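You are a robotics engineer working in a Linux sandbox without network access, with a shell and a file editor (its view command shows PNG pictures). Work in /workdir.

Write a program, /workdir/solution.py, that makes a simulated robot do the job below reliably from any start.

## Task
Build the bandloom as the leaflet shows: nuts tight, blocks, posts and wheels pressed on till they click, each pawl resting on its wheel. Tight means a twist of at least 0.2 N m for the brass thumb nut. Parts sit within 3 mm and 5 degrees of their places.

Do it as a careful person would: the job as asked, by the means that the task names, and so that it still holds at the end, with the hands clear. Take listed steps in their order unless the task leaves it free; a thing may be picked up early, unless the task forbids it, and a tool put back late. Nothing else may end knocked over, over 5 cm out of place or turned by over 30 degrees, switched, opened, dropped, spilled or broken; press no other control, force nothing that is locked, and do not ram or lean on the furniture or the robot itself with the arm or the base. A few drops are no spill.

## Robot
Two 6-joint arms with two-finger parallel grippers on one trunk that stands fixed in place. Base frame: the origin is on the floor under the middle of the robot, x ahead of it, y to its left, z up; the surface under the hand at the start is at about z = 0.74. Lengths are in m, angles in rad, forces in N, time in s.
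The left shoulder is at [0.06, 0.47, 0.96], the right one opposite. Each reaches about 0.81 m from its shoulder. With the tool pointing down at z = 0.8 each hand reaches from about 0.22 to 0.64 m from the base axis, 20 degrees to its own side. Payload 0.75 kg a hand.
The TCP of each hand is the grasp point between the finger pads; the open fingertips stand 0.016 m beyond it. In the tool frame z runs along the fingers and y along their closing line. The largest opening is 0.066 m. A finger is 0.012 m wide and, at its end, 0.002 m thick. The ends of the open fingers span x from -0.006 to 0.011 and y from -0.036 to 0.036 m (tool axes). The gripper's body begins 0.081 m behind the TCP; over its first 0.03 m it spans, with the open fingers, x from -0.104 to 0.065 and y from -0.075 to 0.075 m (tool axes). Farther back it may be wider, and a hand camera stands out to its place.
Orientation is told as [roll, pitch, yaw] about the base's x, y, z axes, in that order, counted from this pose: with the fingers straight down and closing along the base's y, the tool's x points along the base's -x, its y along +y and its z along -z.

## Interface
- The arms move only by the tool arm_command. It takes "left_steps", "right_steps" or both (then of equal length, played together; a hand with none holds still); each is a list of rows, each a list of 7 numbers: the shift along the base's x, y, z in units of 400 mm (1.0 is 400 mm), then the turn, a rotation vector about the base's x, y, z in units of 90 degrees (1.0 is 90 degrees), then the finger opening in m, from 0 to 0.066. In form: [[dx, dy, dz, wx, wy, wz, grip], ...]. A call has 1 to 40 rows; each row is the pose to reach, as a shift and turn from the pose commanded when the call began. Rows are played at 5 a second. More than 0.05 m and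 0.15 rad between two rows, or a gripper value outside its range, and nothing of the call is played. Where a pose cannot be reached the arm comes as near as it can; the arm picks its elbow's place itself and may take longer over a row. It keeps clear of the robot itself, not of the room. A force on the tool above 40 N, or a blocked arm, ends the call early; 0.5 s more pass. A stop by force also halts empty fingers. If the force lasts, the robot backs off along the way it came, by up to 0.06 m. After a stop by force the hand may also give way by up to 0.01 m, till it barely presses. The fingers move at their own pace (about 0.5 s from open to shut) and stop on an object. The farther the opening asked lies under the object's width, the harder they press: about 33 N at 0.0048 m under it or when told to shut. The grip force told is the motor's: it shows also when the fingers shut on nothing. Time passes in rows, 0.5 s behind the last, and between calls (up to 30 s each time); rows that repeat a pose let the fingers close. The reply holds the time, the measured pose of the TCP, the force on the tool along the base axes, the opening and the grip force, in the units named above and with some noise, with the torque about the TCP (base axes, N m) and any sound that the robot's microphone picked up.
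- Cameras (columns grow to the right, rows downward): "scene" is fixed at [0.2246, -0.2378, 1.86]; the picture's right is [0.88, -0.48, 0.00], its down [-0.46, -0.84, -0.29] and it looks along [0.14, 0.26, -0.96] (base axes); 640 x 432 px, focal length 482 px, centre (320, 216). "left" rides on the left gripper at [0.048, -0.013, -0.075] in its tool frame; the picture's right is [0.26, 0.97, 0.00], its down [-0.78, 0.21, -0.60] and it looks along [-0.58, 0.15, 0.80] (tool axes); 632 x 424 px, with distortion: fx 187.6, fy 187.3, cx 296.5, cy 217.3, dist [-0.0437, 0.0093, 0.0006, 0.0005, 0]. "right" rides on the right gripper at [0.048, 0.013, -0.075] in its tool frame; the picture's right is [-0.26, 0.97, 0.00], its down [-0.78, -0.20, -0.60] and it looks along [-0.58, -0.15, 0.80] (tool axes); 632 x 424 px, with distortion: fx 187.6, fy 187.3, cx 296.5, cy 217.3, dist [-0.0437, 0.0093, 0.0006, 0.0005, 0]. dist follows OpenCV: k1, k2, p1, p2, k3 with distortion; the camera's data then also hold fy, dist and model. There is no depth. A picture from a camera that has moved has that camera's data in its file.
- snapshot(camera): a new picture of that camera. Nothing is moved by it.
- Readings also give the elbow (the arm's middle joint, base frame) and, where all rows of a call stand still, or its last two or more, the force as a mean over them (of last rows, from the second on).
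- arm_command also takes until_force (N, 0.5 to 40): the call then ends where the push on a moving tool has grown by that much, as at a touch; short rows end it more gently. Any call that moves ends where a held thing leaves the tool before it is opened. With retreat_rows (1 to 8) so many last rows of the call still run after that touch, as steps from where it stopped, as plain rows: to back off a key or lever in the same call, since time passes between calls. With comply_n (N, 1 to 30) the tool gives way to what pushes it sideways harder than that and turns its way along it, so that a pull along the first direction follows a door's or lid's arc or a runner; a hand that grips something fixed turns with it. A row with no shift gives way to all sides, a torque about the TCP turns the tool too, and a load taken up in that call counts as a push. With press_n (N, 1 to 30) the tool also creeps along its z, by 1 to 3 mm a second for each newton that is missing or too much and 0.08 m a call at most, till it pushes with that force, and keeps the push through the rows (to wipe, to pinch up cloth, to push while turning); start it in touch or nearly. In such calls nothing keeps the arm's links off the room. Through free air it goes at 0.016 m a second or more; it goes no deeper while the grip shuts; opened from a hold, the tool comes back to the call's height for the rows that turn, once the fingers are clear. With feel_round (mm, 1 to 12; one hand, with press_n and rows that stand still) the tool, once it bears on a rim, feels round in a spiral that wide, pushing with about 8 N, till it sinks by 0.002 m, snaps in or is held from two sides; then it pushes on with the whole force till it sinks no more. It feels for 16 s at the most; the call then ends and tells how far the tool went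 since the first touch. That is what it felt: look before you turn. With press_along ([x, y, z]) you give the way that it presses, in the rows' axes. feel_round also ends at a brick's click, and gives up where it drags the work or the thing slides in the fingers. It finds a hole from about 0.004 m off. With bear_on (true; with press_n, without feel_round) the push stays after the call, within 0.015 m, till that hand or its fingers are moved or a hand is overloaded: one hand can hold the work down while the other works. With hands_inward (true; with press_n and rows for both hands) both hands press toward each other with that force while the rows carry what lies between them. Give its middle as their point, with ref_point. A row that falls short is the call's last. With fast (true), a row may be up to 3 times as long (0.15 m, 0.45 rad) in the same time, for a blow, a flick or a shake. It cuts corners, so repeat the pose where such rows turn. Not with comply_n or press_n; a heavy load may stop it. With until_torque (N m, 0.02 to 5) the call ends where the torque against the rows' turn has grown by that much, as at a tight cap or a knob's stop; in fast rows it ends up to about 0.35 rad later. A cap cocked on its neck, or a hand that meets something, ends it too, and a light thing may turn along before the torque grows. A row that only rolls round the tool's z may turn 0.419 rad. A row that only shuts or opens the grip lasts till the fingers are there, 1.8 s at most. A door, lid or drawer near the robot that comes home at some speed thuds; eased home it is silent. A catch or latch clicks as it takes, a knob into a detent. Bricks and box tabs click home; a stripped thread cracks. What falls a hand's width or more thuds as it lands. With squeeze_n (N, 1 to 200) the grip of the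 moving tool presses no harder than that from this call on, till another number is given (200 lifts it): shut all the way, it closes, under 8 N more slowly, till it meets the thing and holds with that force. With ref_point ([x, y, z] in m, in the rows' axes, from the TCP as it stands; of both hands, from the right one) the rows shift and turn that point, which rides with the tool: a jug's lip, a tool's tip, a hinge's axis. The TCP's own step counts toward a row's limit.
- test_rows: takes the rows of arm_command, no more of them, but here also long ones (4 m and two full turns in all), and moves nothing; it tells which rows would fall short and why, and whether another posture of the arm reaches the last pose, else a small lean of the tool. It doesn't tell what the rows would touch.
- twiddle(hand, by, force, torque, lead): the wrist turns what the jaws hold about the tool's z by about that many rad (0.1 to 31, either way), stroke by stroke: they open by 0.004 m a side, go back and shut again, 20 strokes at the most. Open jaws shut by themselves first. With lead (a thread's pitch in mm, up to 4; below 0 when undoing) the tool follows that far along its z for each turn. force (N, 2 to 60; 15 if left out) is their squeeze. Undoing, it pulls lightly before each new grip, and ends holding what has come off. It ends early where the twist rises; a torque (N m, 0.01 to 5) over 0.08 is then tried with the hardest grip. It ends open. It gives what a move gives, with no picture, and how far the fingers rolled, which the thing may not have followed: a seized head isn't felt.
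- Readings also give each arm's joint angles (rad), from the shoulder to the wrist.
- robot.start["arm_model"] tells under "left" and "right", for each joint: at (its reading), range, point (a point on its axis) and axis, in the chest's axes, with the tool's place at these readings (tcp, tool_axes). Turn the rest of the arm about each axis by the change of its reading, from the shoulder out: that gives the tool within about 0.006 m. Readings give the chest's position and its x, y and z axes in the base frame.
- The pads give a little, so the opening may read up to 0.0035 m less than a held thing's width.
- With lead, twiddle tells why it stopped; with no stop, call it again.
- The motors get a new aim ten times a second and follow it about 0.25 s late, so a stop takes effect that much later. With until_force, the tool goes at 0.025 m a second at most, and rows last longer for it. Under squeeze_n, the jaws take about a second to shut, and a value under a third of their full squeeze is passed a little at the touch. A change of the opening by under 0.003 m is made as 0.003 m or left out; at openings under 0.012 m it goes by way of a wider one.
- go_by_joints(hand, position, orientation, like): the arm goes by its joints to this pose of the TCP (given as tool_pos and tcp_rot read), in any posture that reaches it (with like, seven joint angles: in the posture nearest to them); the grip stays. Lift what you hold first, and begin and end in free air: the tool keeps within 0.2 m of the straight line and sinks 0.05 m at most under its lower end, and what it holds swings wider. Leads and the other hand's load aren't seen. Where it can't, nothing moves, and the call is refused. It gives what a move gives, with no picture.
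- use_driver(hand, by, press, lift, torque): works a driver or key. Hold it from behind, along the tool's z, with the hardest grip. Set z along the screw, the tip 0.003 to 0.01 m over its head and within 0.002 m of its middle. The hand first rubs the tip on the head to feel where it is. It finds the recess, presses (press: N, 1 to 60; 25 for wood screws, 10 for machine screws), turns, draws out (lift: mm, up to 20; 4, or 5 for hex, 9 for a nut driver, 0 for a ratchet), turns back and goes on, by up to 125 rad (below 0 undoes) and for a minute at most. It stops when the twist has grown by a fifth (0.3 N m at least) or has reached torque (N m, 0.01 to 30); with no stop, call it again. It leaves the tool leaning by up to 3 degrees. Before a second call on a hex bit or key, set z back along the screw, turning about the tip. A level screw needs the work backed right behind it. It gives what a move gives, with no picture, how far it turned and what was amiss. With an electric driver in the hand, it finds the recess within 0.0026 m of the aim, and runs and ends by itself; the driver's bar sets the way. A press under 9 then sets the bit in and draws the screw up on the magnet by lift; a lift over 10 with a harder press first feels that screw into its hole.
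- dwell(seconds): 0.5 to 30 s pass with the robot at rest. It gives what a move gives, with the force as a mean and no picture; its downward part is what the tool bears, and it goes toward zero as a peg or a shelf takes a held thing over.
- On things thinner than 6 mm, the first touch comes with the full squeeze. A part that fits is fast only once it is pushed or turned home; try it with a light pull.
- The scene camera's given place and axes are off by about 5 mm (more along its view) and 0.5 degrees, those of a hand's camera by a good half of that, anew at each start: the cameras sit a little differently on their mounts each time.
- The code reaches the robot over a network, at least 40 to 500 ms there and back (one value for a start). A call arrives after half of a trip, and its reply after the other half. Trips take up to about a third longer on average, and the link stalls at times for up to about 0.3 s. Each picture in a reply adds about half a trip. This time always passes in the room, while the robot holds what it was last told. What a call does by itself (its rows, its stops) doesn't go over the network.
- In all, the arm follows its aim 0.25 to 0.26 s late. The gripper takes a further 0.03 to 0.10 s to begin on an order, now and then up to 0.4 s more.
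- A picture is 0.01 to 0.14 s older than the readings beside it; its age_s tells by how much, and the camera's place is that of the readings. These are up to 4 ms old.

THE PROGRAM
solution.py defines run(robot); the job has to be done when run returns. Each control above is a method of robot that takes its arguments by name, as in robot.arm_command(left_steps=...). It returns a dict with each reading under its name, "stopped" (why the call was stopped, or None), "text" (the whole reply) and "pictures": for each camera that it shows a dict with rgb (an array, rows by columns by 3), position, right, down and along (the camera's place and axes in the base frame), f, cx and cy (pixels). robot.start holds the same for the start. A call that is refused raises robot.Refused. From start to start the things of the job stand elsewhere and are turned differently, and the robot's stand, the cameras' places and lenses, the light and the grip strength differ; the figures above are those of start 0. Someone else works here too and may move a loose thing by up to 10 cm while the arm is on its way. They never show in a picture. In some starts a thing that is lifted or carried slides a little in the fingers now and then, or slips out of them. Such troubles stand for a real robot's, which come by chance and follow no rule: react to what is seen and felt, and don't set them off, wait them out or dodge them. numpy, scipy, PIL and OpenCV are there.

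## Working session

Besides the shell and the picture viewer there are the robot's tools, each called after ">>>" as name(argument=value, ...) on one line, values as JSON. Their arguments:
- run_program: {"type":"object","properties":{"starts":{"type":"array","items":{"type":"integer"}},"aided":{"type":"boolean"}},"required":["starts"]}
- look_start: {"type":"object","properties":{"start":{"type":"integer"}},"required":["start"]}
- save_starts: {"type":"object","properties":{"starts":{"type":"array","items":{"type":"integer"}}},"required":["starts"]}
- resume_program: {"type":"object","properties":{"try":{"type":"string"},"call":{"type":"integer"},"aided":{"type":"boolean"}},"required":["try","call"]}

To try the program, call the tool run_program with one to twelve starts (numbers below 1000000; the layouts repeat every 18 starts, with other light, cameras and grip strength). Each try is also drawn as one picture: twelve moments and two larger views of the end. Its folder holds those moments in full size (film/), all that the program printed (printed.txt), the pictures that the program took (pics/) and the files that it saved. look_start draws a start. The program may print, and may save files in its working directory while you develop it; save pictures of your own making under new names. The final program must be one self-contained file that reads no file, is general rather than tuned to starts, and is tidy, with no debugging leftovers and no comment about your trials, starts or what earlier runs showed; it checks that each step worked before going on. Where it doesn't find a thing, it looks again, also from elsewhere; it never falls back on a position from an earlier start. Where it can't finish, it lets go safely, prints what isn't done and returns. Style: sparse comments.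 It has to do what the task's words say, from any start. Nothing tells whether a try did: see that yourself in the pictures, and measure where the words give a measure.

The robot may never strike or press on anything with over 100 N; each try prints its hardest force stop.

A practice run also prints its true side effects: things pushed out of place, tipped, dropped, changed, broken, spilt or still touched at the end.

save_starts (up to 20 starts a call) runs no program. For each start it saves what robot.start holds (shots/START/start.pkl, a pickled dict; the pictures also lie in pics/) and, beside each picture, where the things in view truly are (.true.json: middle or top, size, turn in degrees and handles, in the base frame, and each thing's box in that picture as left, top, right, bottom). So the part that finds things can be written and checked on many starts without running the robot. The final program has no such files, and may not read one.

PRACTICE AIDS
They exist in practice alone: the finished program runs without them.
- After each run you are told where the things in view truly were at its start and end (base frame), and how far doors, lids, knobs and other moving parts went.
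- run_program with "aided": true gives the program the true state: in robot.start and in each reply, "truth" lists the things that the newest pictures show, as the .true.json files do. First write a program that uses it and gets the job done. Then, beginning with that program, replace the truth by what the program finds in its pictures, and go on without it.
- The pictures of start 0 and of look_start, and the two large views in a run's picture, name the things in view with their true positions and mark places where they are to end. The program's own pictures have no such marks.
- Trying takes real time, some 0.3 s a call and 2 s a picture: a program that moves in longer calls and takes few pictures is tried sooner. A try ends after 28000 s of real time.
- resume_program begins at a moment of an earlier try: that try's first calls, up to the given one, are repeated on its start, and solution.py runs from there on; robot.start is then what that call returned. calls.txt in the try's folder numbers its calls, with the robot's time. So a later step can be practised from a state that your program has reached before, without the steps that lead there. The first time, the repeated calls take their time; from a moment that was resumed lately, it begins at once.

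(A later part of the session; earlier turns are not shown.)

```bash
cd /workdir; ls; wc -l src/* dev/*.py
```

```text
build
build.py
dev
pics
runs
shots
solution.py
src
start0
   278 src/a_geom.py
   178 src/b_parts.py
   245 src/c_see.py
   188 src/d_arm.py
   105 src/e_calibrate.py
   162 src/f_find.py
    79 dev/bundle.py
    67 dev/bundle2.py
    15 dev/cal0.py
     9 dev/debug.py
    33 dev/ds.py
    34 dev/exp1.py
    25 dev/exp2.py
    16 dev/exp3.py
    26 dev/exp4.py
    15 dev/exp_common.py
    57 dev/explore_lib.py
    20 dev/fing.py
    45 dev/fing2.py
    33 dev/fing3.py
    59 dev/fing4.py
    21 dev/fr.py
    30 dev/hv.py
    50 dev/kin.py
    51 dev/kinfit.py
     7 dev/lay.py
    44 dev/leaf.py
    24 dev/lib.py
    25 dev/lib0.py
    15 dev/mont.py
   119 dev/param_parts.py
    15 dev/plot.py
    28 dev/r2.py
    15 dev/scene0.py
    22 dev/show.py
     8 dev/t.py
    18 dev/t_cal.py
    30 dev/t_cal2.py
    30 dev/t_col.py
    38 dev/t_find0.py
    25 dev/t_find1.py
     8 dev/t_mount.py
    27 dev/util.py
    14 dev/x_noise.py
    50 dev/x_survey.py
  2403 total
```

```bash
cd /workdir; cat src/a_geom.py src/b_parts.py
```

```text
"""Builds the bandloom: the left arm assembles, the right arm feeds parts and steadies the work.

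Parts are found by fitting their edge models to the pictures. Lengths are in metres, shapes are given in millimetres.
"""
import copy
import functools
import itertools

import cv2
import numpy as np
from scipy.linalg import block_diag
from scipy.spatial import ConvexHull
from scipy.spatial.transform import Rotation

MM = 1e-3
PI = np.pi
EX, EY, EZ = np.eye(3)


# ---------------------------------------------------------------- rigid motions

def unit(v):
    v = np.asarray(v, float)
    return v / np.maximum(np.linalg.norm(v, axis=-1, keepdims=True), 1e-12)


def norm(v):
    return float(np.linalg.norm(v))


def expm(w):
    w = np.array(w, float)
    if w.ndim == 1:
        return cv2.Rodrigues(w)[0]
    return Rotation.from_rotvec(w.reshape(-1, 3)).as_matrix().reshape(w.shape + (3,))


def logm(R):
    return Rotation.from_matrix(R).as_rotvec()


def pose(R=np.eye(3), p=np.zeros(3)):
    """One pose, or a stack of them; the helpers below take stacks too."""
    p = np.asarray(p)
    T = np.zeros(max(R.shape[:-2], p.shape[:-1], key=len) + (4, 4))
    T[..., :3, :3], T[..., :3, 3], T[..., 3, 3] = R, p, 1
    return T


def shift(x=0.0, y=0.0, z=0.0):
    return pose(p=(x, y, z))


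def at_mm(x=0.0, y=0.0, z=0.0):
    return shift(x * MM, y * MM, z * MM)


def turn(axis, angle):
    return pose(expm(np.multiply.outer(angle, axis)))


def inv(T):
    R = np.swapaxes(T[..., :3, :3], -1, -2)
    return pose(R, -(R @ T[..., :3, 3:])[..., 0])


def apply(T, P):
    P = np.asarray(P)
    return P @ np.swapaxes(T[..., :3, :3], -1, -2) + (T[..., :3, 3] if P.ndim == 1 else T[..., None, :3, 3])


def moved(T, d):
    return pose(T[..., :3, :3], T[..., :3, 3] + d)


def nudged(T, x):
    """T shifted by x[:3] and turned by x[3:] about its own origin, both in world axes."""
    return pose(expm(x[..., 3:]) @ T[..., :3, :3], T[..., :3, 3] + x[..., :3])


def diff(A, B):
    """The x for which nudged(B, x) is A."""
    return np.concatenate([A[..., :3, 3] - B[..., :3, 3], logm(A[..., :3, :3] @ np.swapaxes(B[..., :3, :3], -1, -2))], -1)


def between(A, B, s):
    return nudged(A, np.multiply.outer(s, diff(B, A)))


def grid(*axes):
    return np.stack(np.meshgrid(*axes, indexing='ij'), -1).reshape(-1, len(axes))


def best_of(scores):
    return np.unravel_index(np.argmax(scores), np.shape(scores))


def wrap(a):
    return (a + PI) % (2 * PI) - PI


def heading(v):
    return float(np.arctan2(v[1], v[0]))


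def angle(a, b):
    return np.arccos(np.clip((unit(a) * unit(b)).sum(-1), -1, 1))


def swing(a, b):
    """The least rotation that takes the direction a to b."""
    axis = np.cross(a, b)
    return expm(unit(axis if norm(axis) > 1e-9 else np.cross(a, (0.6, 0.64, 0.48))) * angle(a, b))


# ---------------------------------------------------------------- shapes

UPRIGHT = turn(EX, PI / 2)


class Shape:
    """Convex pieces for sight lines and collisions, and sampled edges for matching pictures."""

    def __init__(self, step=2.0):
        self.step = step
        self.hulls, self.rows, self.lines, self.skins = [], [], 0, {}

    def count(self, length):
        return max(1, int(round(length / self.step)))

    def edge(self, a, b, n1, n2, smooth=False, line=None):
        n = self.count(norm(b - a) / MM)
        self.lines += line is None
        P = a + (np.arange(n)[:, None] + 0.5) / n * (b - a)
        rest = np.r_[unit(b - a), n1, n2, smooth, self.lines, norm(b - a) / n]
        self.rows.append(np.c_[P, np.tile(rest, (n, 1))])

    def prism(self, outline, z0, z1, at=np.eye(4), solid=True, hole=False):
        """A counter-clockwise outline drawn out from z0 to z1."""
        Q = np.array(outline, float)
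        lo, hi = (apply(at, np.c_[Q, np.full(len(Q), z)] * MM) for z in (z0, z1))
        up = at[:3, 2]
        N = np.cross(unit(np.roll(lo, -1, 0) - lo), up) * (-1 if hole else 1)
        for P, cap in ((lo, -up), (hi, up)):
            for i in range(len(Q)):
                self.edge(P[i], P[(i + 1) % len(Q)], N[i], cap, line=None if N[i] @ N[i - 1] < 0.9 or i == 0 else 0)
        for i in range(len(Q)):
            self.edge(lo[i], hi[i], N[i - 1], N[i], smooth=N[i] @ N[i - 1] > 0.9)
        if solid and not hole:
            for piece in convex_pieces(Q):
                self.hulls.append(np.r_[lo[piece], hi[piece]])
        return self

    def box(self, x0, x1, y0, y1, z0, z1, at=np.eye(4), **how):
        return self.prism([(x0, y0), (x1, y0), (x1, y1), (x0, y1)], z0, z1, at, **how)

    def lathe(self, profile, at=np.eye(4), solid=True):
        """A profile of (radius, height) pairs, from the bottom up, turned round z."""
        Q = np.array(profile, float)
        n = int(np.clip(8 * round(Q[:, 0].max() / 2.5), 16, 40))
        D = unit(np.diff(np.r_[[[0, Q[0, 1]]], Q, [[0, Q[-1, 1]]]], axis=0))

        def ring(r, z, a, origin=1.0):
            return np.c_[r * np.cos(a), r * np.sin(a), np.full(len(a), z)] @ at[:3, :3].T + at[:3, 3] * origin

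        a = np.arange(n + 1) * 2 * PI / n
        N = [ring(d[1], -d[0], a + PI / n, 0.0) for d in D]
        rings = [ring(r * MM * (1 + 3.3 / n ** 2), z * MM, a) for r, z in Q]
        for k, P in enumerate(rings):
            for i in range(n):
                self.edge(P[i], P[i + 1], N[k][i], N[k + 1][i], line=0 if i else None)
            if k and Q[k, 1] > Q[k - 1, 1] + 0.01:
                for i in range(n):
                    self.edge(rings[k - 1][i + 1], P[i + 1], N[k][i], N[k][i + 1], smooth=True)
                if solid:
                    self.hulls.append(np.r_[rings[k - 1][:n:n // 8], P[:n:n // 8]] if n < 24 else
                                      np.concatenate([ring(r * MM, z * MM, np.arange(12) * PI / 6) for r, z in Q[k - 1:k + 1]]))
        return self

    def circle(self, r, z, at=np.eye(4), facing=1):
        """The mouth of a hole."""
        a = np.arange(13) * PI / 6
        P = apply(at, np.c_[r * 1.023 * np.cos(a), r * 1.023 * np.sin(a), np.full(13, z)] * MM)
        for i in range(12):
            self.edge(P[i], P[i + 1], at[:3, 2] * facing, at[:3, 2] * facing, line=0 if i else None)
        return self

    def solid(self, points, at=np.eye(4)):
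        self.hulls.append(apply(at, np.array(points, float) * MM))
        return self

    def block(self, xs, ys, zs, at=np.eye(4)):
        """A box that takes up room but has no edges to match."""
        return self.solid(grid(xs, ys, zs), at)

    def done(self):
        E = np.concatenate(self.rows) if self.rows else np.zeros((0, 15))
        self.P, self.T, self.N1, self.N2 = (E[:, i:i + 3] for i in (0, 3, 6, 9))
        self.smooth, self.line, self.length = E[:, 12] > 0, E[:, 13].astype(int), E[:, 14]
        planes = [ConvexHull(h).equations for h in self.hulls]
        planes = [p[np.unique(p.round(5), axis=0, return_index=True)[1]] for p in planes]
        self.planes = np.concatenate(planes).astype(np.float32)
        self.first = np.cumsum([0] + [len(p) for p in planes[:-1]])
        self.corners = np.concatenate(self.hulls)
        self.corners = self.corners[ConvexHull(self.corners).vertices]
        self.lo, self.hi = self.corners.min(0), self.corners.max(0)
        self.middle = (self.lo + self.hi) / 2
        self.exposed = self.distance(self.P + (self.N1 + self.N2) * 3e-4) > -1e-4 if len(self.hulls) > 1 else np.ones(len(E), bool)
        self.radius = np.linalg.norm(self.corners - self.middle, axis=1).max()
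        return self

    def skin(self, spacing):
        """Points all over the surface."""
        if spacing not in self.skins:
            corners, points = np.concatenate(self.hulls), []
            for h in self.hulls:
                for a, b, c in h[ConvexHull(h).simplices]:
                    n = int(1.5 * max(norm(a - b), norm(b - c), norm(a - c)) / spacing) + 1
                    i, j = np.triu_indices(n + 1)
                    points.append(a + np.outer(i, b - a) / n + np.outer(n - j, c - a) / n)
            P = np.concatenate([corners] + points)
            P = P[self.distance(P) > -1e-4]
            P = P[np.unique(np.floor(P / spacing + 0.37), axis=0, return_index=True)[1]]
            self.skins[spacing] = np.unique(np.r_[self.corners, P], axis=0)
        return self.skins[spacing]

    def distance(self, P):
        """A lower bound of each point's distance to the shape, negative inside."""
        d = self.planes[:, :3] @ P.T.astype(np.float32) + self.planes[:, 3:]
        return np.maximum.reduceat(d, self.first, axis=0).min(0)

    def hides(self, P, eye, grow=-0.00025):
        """Which of the sight lines from the eye to P pass through the shape."""
        out = np.zeros(len(P), bool)
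        ray = P - eye
        with np.errstate(divide='ignore', invalid='ignore'):
            u, v = (self.lo - abs(grow) - eye) / ray, (self.hi + abs(grow) - eye) / ray
            near = np.flatnonzero(np.fmax(np.minimum(u, v).max(1), 0) < np.fmin(np.maximum(u, v).min(1), 1))
            if len(near):
                a = (self.planes[:, :3] @ eye + self.planes[:, 3] - grow).astype(np.float32)[:, None]
                b = self.planes[:, :3] @ ray[near].T.astype(np.float32) + np.float32(1e-12)
                t = -a / b
                enter = np.maximum.reduceat(np.where(b < 0, t, 0), self.first, axis=0)
                leave = np.minimum.reduceat(np.where(b > 0, t, 1), self.first, axis=0)
                out[near] = (np.maximum(enter, 0) < np.minimum(leave, 1)).any(0)
        return out


def convex_pieces(Q):
    """Index lists of convex polygons that tile the counter-clockwise outline Q."""
    def bend(a, b, c):
        return (b[0] - a[0]) * (c[1] - b[1]) - (b[1] - a[1]) * (c[0] - b[0])

    def convex(ids):
        return all(bend(Q[ids[i - 2]], Q[ids[i - 1]], Q[ids[i]]) > -1e-9 for i in range(len(ids)))

    left, pieces = list(range(len(Q))), []
    while not convex(left):
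        ears = []
        for i in range(len(left)):
            a, b, c = ids = left[i - 1], left[i], left[(i + 1) % len(left)]
            if bend(Q[a], Q[b], Q[c]) > 1e-9 and not any(
                    min(bend(Q[a], Q[b], Q[j]), bend(Q[b], Q[c], Q[j]), bend(Q[c], Q[a], Q[j])) > -1e-9
                    for j in left if j not in ids):
                ears.append((norm(Q[a] - Q[c]), list(ids)))
        pieces.append(min(ears)[1])
        left.remove(pieces[-1][1])
    pieces.append(left)
    merged = True
    while merged:
        merged = False
        for a, b in itertools.combinations(pieces, 2):
            both = sorted(set(a + b))
            if len(both) == len(a) + len(b) - 2 and convex(both):
                pieces = [p for p in pieces if p is not a and p is not b] + [both]
                merged = True
                break
    return pieces


# ---------------------------------------------------------------- the kit

TABLE, MAT = 0.740, 0.749
MID = -20.8


def mirrored(half):
    return half + [(-x, z) for x, z in reversed(half)]


def pin(shape, r, z0, z1, at):
    return shape.lathe([(r, z0), (r, z1 - 1), (r - 1, z1)], at)


def base_shape():
    s = Shape(3).box(-152, 152, -115.5, 115.5, -13.3, 0)
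    for x, y, r, h in PINS:
        pin(s, r, 0, h, at_mm(x, y))
    return s


def side_shape(eared):
    rise = [(92.9, 74.8), (90.9, 88.7), (73.8, 88.7)] if eared else [(79.8, 74.8)]
    half = [(148, 0), (148, 62.8), (138, 74.8), (121.5, 74.8), (121.5, 44.9), (108.5, 44.9), (108.5, 74.8)] + rise + [
        (69.9, 49.8), (61.4, 49.8), (61.4, 39.9), (48.6, 39.9), (48.6, 49.8), (10.4, 49.8), (10.4, 36.9)]
    s = Shape().prism(mirrored(half), -6.7, 6.7, UPRIGHT).box(-85, 85, 6.7, 57, 0, 9.6)
    for x, y in ((-70, 27), (70, 27), (0, 42)):
        s.circle(3.45, 9.6, at_mm(x, y))
    for x in (-82, 82) if eared else ():
        pin(s, 2.9, 6.7, 25, at_mm(x, 0, 79.5) @ UPRIGHT)
    return s


def pawl_shape():
    eye = [(8.6 * np.cos(a), 8.6 * np.sin(a)) for a in np.linspace(0.565, 2 * PI - 0.694, 16)]
    tooth, tip = [(30, -5.5), (31, -8.4), (34.3, -8.4), (35, -5.5)], [(41.7, -5.5), (41.7, -0.1), (29.4, 1.5)]
    s = Shape(1.5).prism(eye + tooth + tip, -6, 6, solid=False).circle(3.2, 6).circle(3.2, -6, facing=-1)
    for outline in (eye, tooth, [eye[0], eye[-1]] + tip):
        s.solid([(x, y, z) for x, y in outline for z in (-6, 6)])
    return s


def wheel_shape():
    s = Shape(1.5).lathe([(15.4, 7.9), (15.4, 24.9), (11.9, 28)]).circle(6.2, 0, facing=-1)
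    return s.lathe([(21.5, 0), (21.5, 7.9)])


def bored(profile):
    return Shape(1.5).lathe(profile).circle(3.4, profile[-1][1]).circle(3.4, profile[0][1], facing=-1)


def mat_shape():
    s = Shape(3).box(-171, 171, -431, 431, -9, 0)
    for x, y, a, b, h in SOCKETS:
        s.box(-a, a, -b, b, 0, h, at_mm(x, y), solid=False).box(5.7 - a, a - 5.7, 5.7 - b, b - 5.7, 0, h, at_mm(x, y), hole=True)
    return s


def holder_shape(xs, half_length, inner, outer, h):
    s = Shape(1.5)
    for x in xs:
        s.box(x - half_length, x + half_length, inner, outer, 0, h).box(x - half_length, x + half_length, -outer, -inner, 0, h)
    return s


PINS = ([(x, MID + y, 2.6, 8.3) for x in (-70, 70) for y in (-55, 55)] + [(0, MID + y, 2.8, 20.8) for y in (-40, 40)]
        + [(70, 95.6, 2.8, 46)])
SOCKETS = [(-72.5, -191.7 - 60 * i, 13, 13.6, 17.7) for i in range(4)] + [(x, -408, 16.8, 12.9, 12.8) for x in (58.9, 133.7)]
HALF_TURN = turn(EZ, np.array([0, PI]))
ROUND = turn(EZ, np.arange(24) * PI / 12)


class Kind:
    """A sort of part: its shape, the turns that leave it the same, how it can lie, and where it can be pinched.

    ups are its own directions that point up at rest, the first `stands` of them firmly.
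    A pinch is a point, the closing line and the width.
    """

    def __init__(self, name, shape, count=0, same=ROUND[:1], ups=(EZ,), stands=1, pinches=(), mass=0.01, centre=None):
        self.name, self.shape, self.count, self.same, self.mass = name, shape.done(), count, same, mass
        self.ups, self.stands = unit(ups), stands
        self.pinches = [(np.array(p) * MM, axis, w * MM) for p, axis, w in pinches]
        self.centre = self.shape.middle if centre is None else np.array(centre) * MM
        self.round = len(same) >= len(ROUND)

    def resting(self, up, yaw, xy, level):
        """Poses with the centre over xy and the lowest point on the level."""
        R = expm(np.multiply.outer(yaw, EZ)) @ swing(up, EZ)
        z = level - (self.shape.corners @ up).min() + self.centre @ up
        return pose(R, np.concatenate([xy, np.broadcast_to(z, np.shape(xy)[:-1])[..., None]], -1) - R @ self.centre)

    def nearest(self, T, other):
        """The same placing as T, turned by a symmetry so that it is most like the other pose."""
        options = T @ self.same
        T = options[np.argmax((options[:, :3, :3] * other[:3, :3]).sum((1, 2)))]
        return pose(swing(other[:3, 2], T[:3, 2]) @ other[:3, :3], T[:3, 3]) if self.round else T


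SIDE_PINCHES = ([((x, 0, z), EY, 13.4) for x, z in ((0, 26), (-26, 36), (26, 36))] + [((x, 44, 4.8), EZ, 9.6) for x in (-22, 22)]
                + [((x, 0, 24.9), EZ, 49.8) for x in (-26, 26)])
SIDE_UPS = [EZ, EY, (0, -0.78, -0.62)]
BASE = Kind('base', base_shape(), 1, mass=0.55, centre=(0, 0, -6.6))
PLAIN = Kind('plain side', side_shape(False), 1, ups=SIDE_UPS, pinches=SIDE_PINCHES, mass=0.2, centre=(0, 8, 25))
EARED = Kind('eared side', side_shape(True), 1, ups=SIDE_UPS, pinches=SIDE_PINCHES, mass=0.2, centre=(0, 8, 26))
BRACE = Kind('brace', Shape().prism(mirrored([(74.1, 0), (74.1, 9.8), (89.8, 9.8), (89.8, 0), (99, 0), (99, 21.9)]), -5.7, 5.7, UPRIGHT),
             2, HALF_TURN, [EZ, EY, -EZ], 2, mass=0.03,
             pinches=[((x, 0, 11), axis, w) for x in (-26, 0, 26) for axis, w in ((EY, 11.4), (EZ, 21.9))])
BEAM = Kind('beam', Shape().lathe([(5, -93.4), (6, -92.4), (6, -72.9), (13.2, -72.9), (14.2, -71.9), (14.2, 71.9), (13.2, 72.9), (6, 72.9),
                                   (6, 90), (8.9, 90), (8.9, 92.5), (5.9, 92.5), (5.9, 106.1), (4.9, 107.1)]),
            2, ROUND, [EX], 0, [((0, 0, z), EY, 28.4) for z in (-22, 4, 30)], 0.07, (0, 0, 4))
BLOCK = Kind('block', Shape(1.5).box(-13.7, 13.7, -6.7, 6.7, 0, 14.5).box(-5.9, 5.9, -6.8, 6.8, -17.3, 0),
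             4, HALF_TURN, [EY, -EZ, EZ, (0.91, 0, 0.41), EX], 2, centre=(0, 0, 1.8),
             pinches=[((0, 0, 7.2), EX, 27.4), ((0, 0, 7.2), EY, 13.4), ((0, 0, -9), EX, 11.8), ((0, 0, -9), EY, 13.6)])
POST = Kind('post', Shape(1.5).prism(mirrored([(15.9, 0), (11.9, 63.4), (4.9, 63.4), (4.9, 49.4)]), -7.9, 7.9, UPRIGHT)
            .box(-9.8, 9.8, -6.7, 6.7, -11.7, 0), 2, HALF_TURN, [EY, (1, 0, 0.063), EZ, -EZ], 2, mass=0.02, centre=(0, 0, 23),
            pinches=[((0, 0, z), axis, w) for z in (10, 25, 41) for axis, w in ((EX, 31.8 - 0.126 * z), (EY, 15.8))])
PAWL = Kind('pawl', pawl_shape(), 2, ups=[EZ, -EZ, EY, (-0.2, -1, 0)], stands=2, centre=(11, -1, 0),
            pinches=[((19, -1.4, 0), unit((0.07, 1, 0)), 8.4), ((0, 0, 0), EY, 17.2), ((2, 0, 0), EZ, 12), ((26, -1.8, 0), EZ, 12)])
WHEEL = Kind('wheel', wheel_shape(), 2, ROUND, [EZ, -EZ, (0.94, 0, -0.33)], 2, mass=0.03, centre=(0, 0, 11),
             pinches=[((0, 0, 18), EY, 30.8), ((0, 0, 4), EY, 46), ((4, 0, 14), EZ, 28)])
NUT = Kind('nut', bored([(7.7, -7), (7.7, -2.4), (13, -2.4), (13, 7)]), 2, ROUND, [EZ, -EZ, EX], 2, mass=0.04, centre=(0, 0, 1),
           pinches=[((0, 0, 2.3), EY, 26.4), ((3, 0, 0), EZ, 14)])
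BOBBIN = Kind('bobbin', bored([(16, -27.5), (16, -22.3), (13.7, -22.3), (13.7, 22.3), (16, 22.3), (16, 27.5)]),
              1, np.r_[ROUND, turn(EX, PI) @ ROUND], [EZ, EX], mass=0.02,
              pinches=[((0, 0, 0), EY, 27.4), ((0, 0, 10), EY, 27.4), ((0, 0, 24), EY, 32), ((2, 0, 0), EZ, 55)])
HEDDLE = Kind('heddle', Shape().box(-100, 100, -3.6, 3.6, 0, 15.9).box(-60.7, 60.7, -3.6, 3.6, -66.2, -54.7)
              .block((-57, 57), (-2, 2), (-54.7, 0)), 1, HALF_TURN, [EY], 0, mass=0.04, centre=(0, 0, -18),
              pinches=[((x, 0, 8), EY, 7.2) for x in (-28, 0, 28)] + [((x, 0, 8), EZ, 15.9) for x in (-72, 72)])
KINDS = [BASE, PLAIN, EARED, HEDDLE, BEAM, BRACE, POST, WHEEL, BOBBIN, BLOCK, NUT, PAWL]

SHEET = Kind('mat', mat_shape())
PLATE = Kind('plate', Shape(3).box(-152, 152, -115.5, 115.5, -13.3, 0))
CRADLE, STAND = Kind('cradle', holder_shape((-50, 50), 5, 15, 21, 22)), Kind('stand', holder_shape((-45, 45), 5, 4.5, 12, 20))
FITTINGS = ([(Kind('socket', holder_shape((0,), a, b - 5.7, b, h).block((-a, 5.7 - a), (-b, b), (0, h)).block((a - 5.7, a), (-b, b), (0, h))),
              at_mm(x, y)) for x, y, a, b, h in SOCKETS] + [(CRADLE, at_mm(71, y)) for y in (-193.7, -255.7)] + [(STAND, at_mm(60.7, 205.7))])
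HOLDERS = {BLOCK: [at_mm(x, y, h) @ turn(EZ, PI / 2) for x, y, _, _, h in SOCKETS[:4]], POST: [at_mm(x, y, h) for x, y, _, _, h in SOCKETS[4:]],
           BEAM: [T @ at_mm(z=21.3) @ turn(EY, -PI / 2) for kind, T in FITTINGS if kind is CRADLE], HEDDLE: [FITTINGS[-1][1] @ at_mm(z=69)]}
COLOURS = {BRACE: 'red', POST: 'red', BLOCK: 'red', PAWL: 'red', NUT: 'yellow', BOBBIN: 'yellow', WHEEL: 'black'}


# ---------------------------------------------------------------- the hand

def finger_shape(sign):
    """One finger in the tool's frame, with its pad at y = 0; its edges are the lines on its inner face."""
    def arc(x, y, z, r, a):
        return np.c_[x + r * np.cos(a), y - 0.1 * r * np.sin(a), z + r * np.sin(a)].tolist()

    rim = [(18.7, 5.8, -37.1), (9.1, -0.3, 15.5), (-1.2, -0.1, 16.1), (-24, 6.1, -49.5)]
    window = [(17, 7.5, -55.4), (-16.7, 6.85, -55.6), (2.5, 1.7, -1.8), (10.4, 6.2, -43.1), (16.7, 7, -49.7)]
    back = [(8.6, 1.7, 16.5), (19.5, 25, -37.5)]
    bulge = arc(19.2, 7.2, -50, 8.3, np.linspace(-1, 0.9, 8))
    holes = [arc(x, 7.6 + 0.02 * x, -61.9, 1.1, np.arange(9) * PI / 4) for x in (-11.1, 0.5, 12.3)]
    s = Shape(1.5)
    for line in [rim, window, back, bulge] + holes:
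        P = np.array(line) * (1, sign, 1) * MM
        for a, b in zip(P, P[1:]):
            s.edge(a, b, -sign * EY, -sign * EY)
    root = [rim[0], back[1], (-26, 7, -57), (-26, 27, -57)] + bulge + [(x + 0.4, 27, z) for x, _, z in bulge]
    for points in (rim + back + [(-1.2, 1.7, 16.1), (-24, 27, -49.5)], root, grid((-18, 19.3), (7.9, 28), (-56, -74))):
        s.solid(np.array(points) * (1, sign, 1))
    return s.done()


FINGERS = [finger_shape(1), finger_shape(-1)]
PALM = (Shape().block((-25, 28), (-75, 75), (-100, -70)).block((28, 67), (-25, 25), (-100, -70))
        .block((-118, -25), (-24, 24), (-142, -88)).block((-30, 30), (-32, 32), (-225, -100)).done())
RAIL = Shape().block((-25, 13), (-75, 75), (-100, -73)).done()
FOREARM = Shape().block((-36, 36), (-40, 40), (-30, 320)).done()
UPPER_ARM = Shape().block((-40, 90), (-55, 55), (0, 335)).done()
PAD = np.array([3.5, 0, 0]) * MM
WIDEST = 0.066


def hand_solids(T, gap):
    return [(PALM, T), (FINGERS[0], T @ shift(y=gap / 2)), (FINGERS[1], T @ shift(y=-gap / 2))]
```

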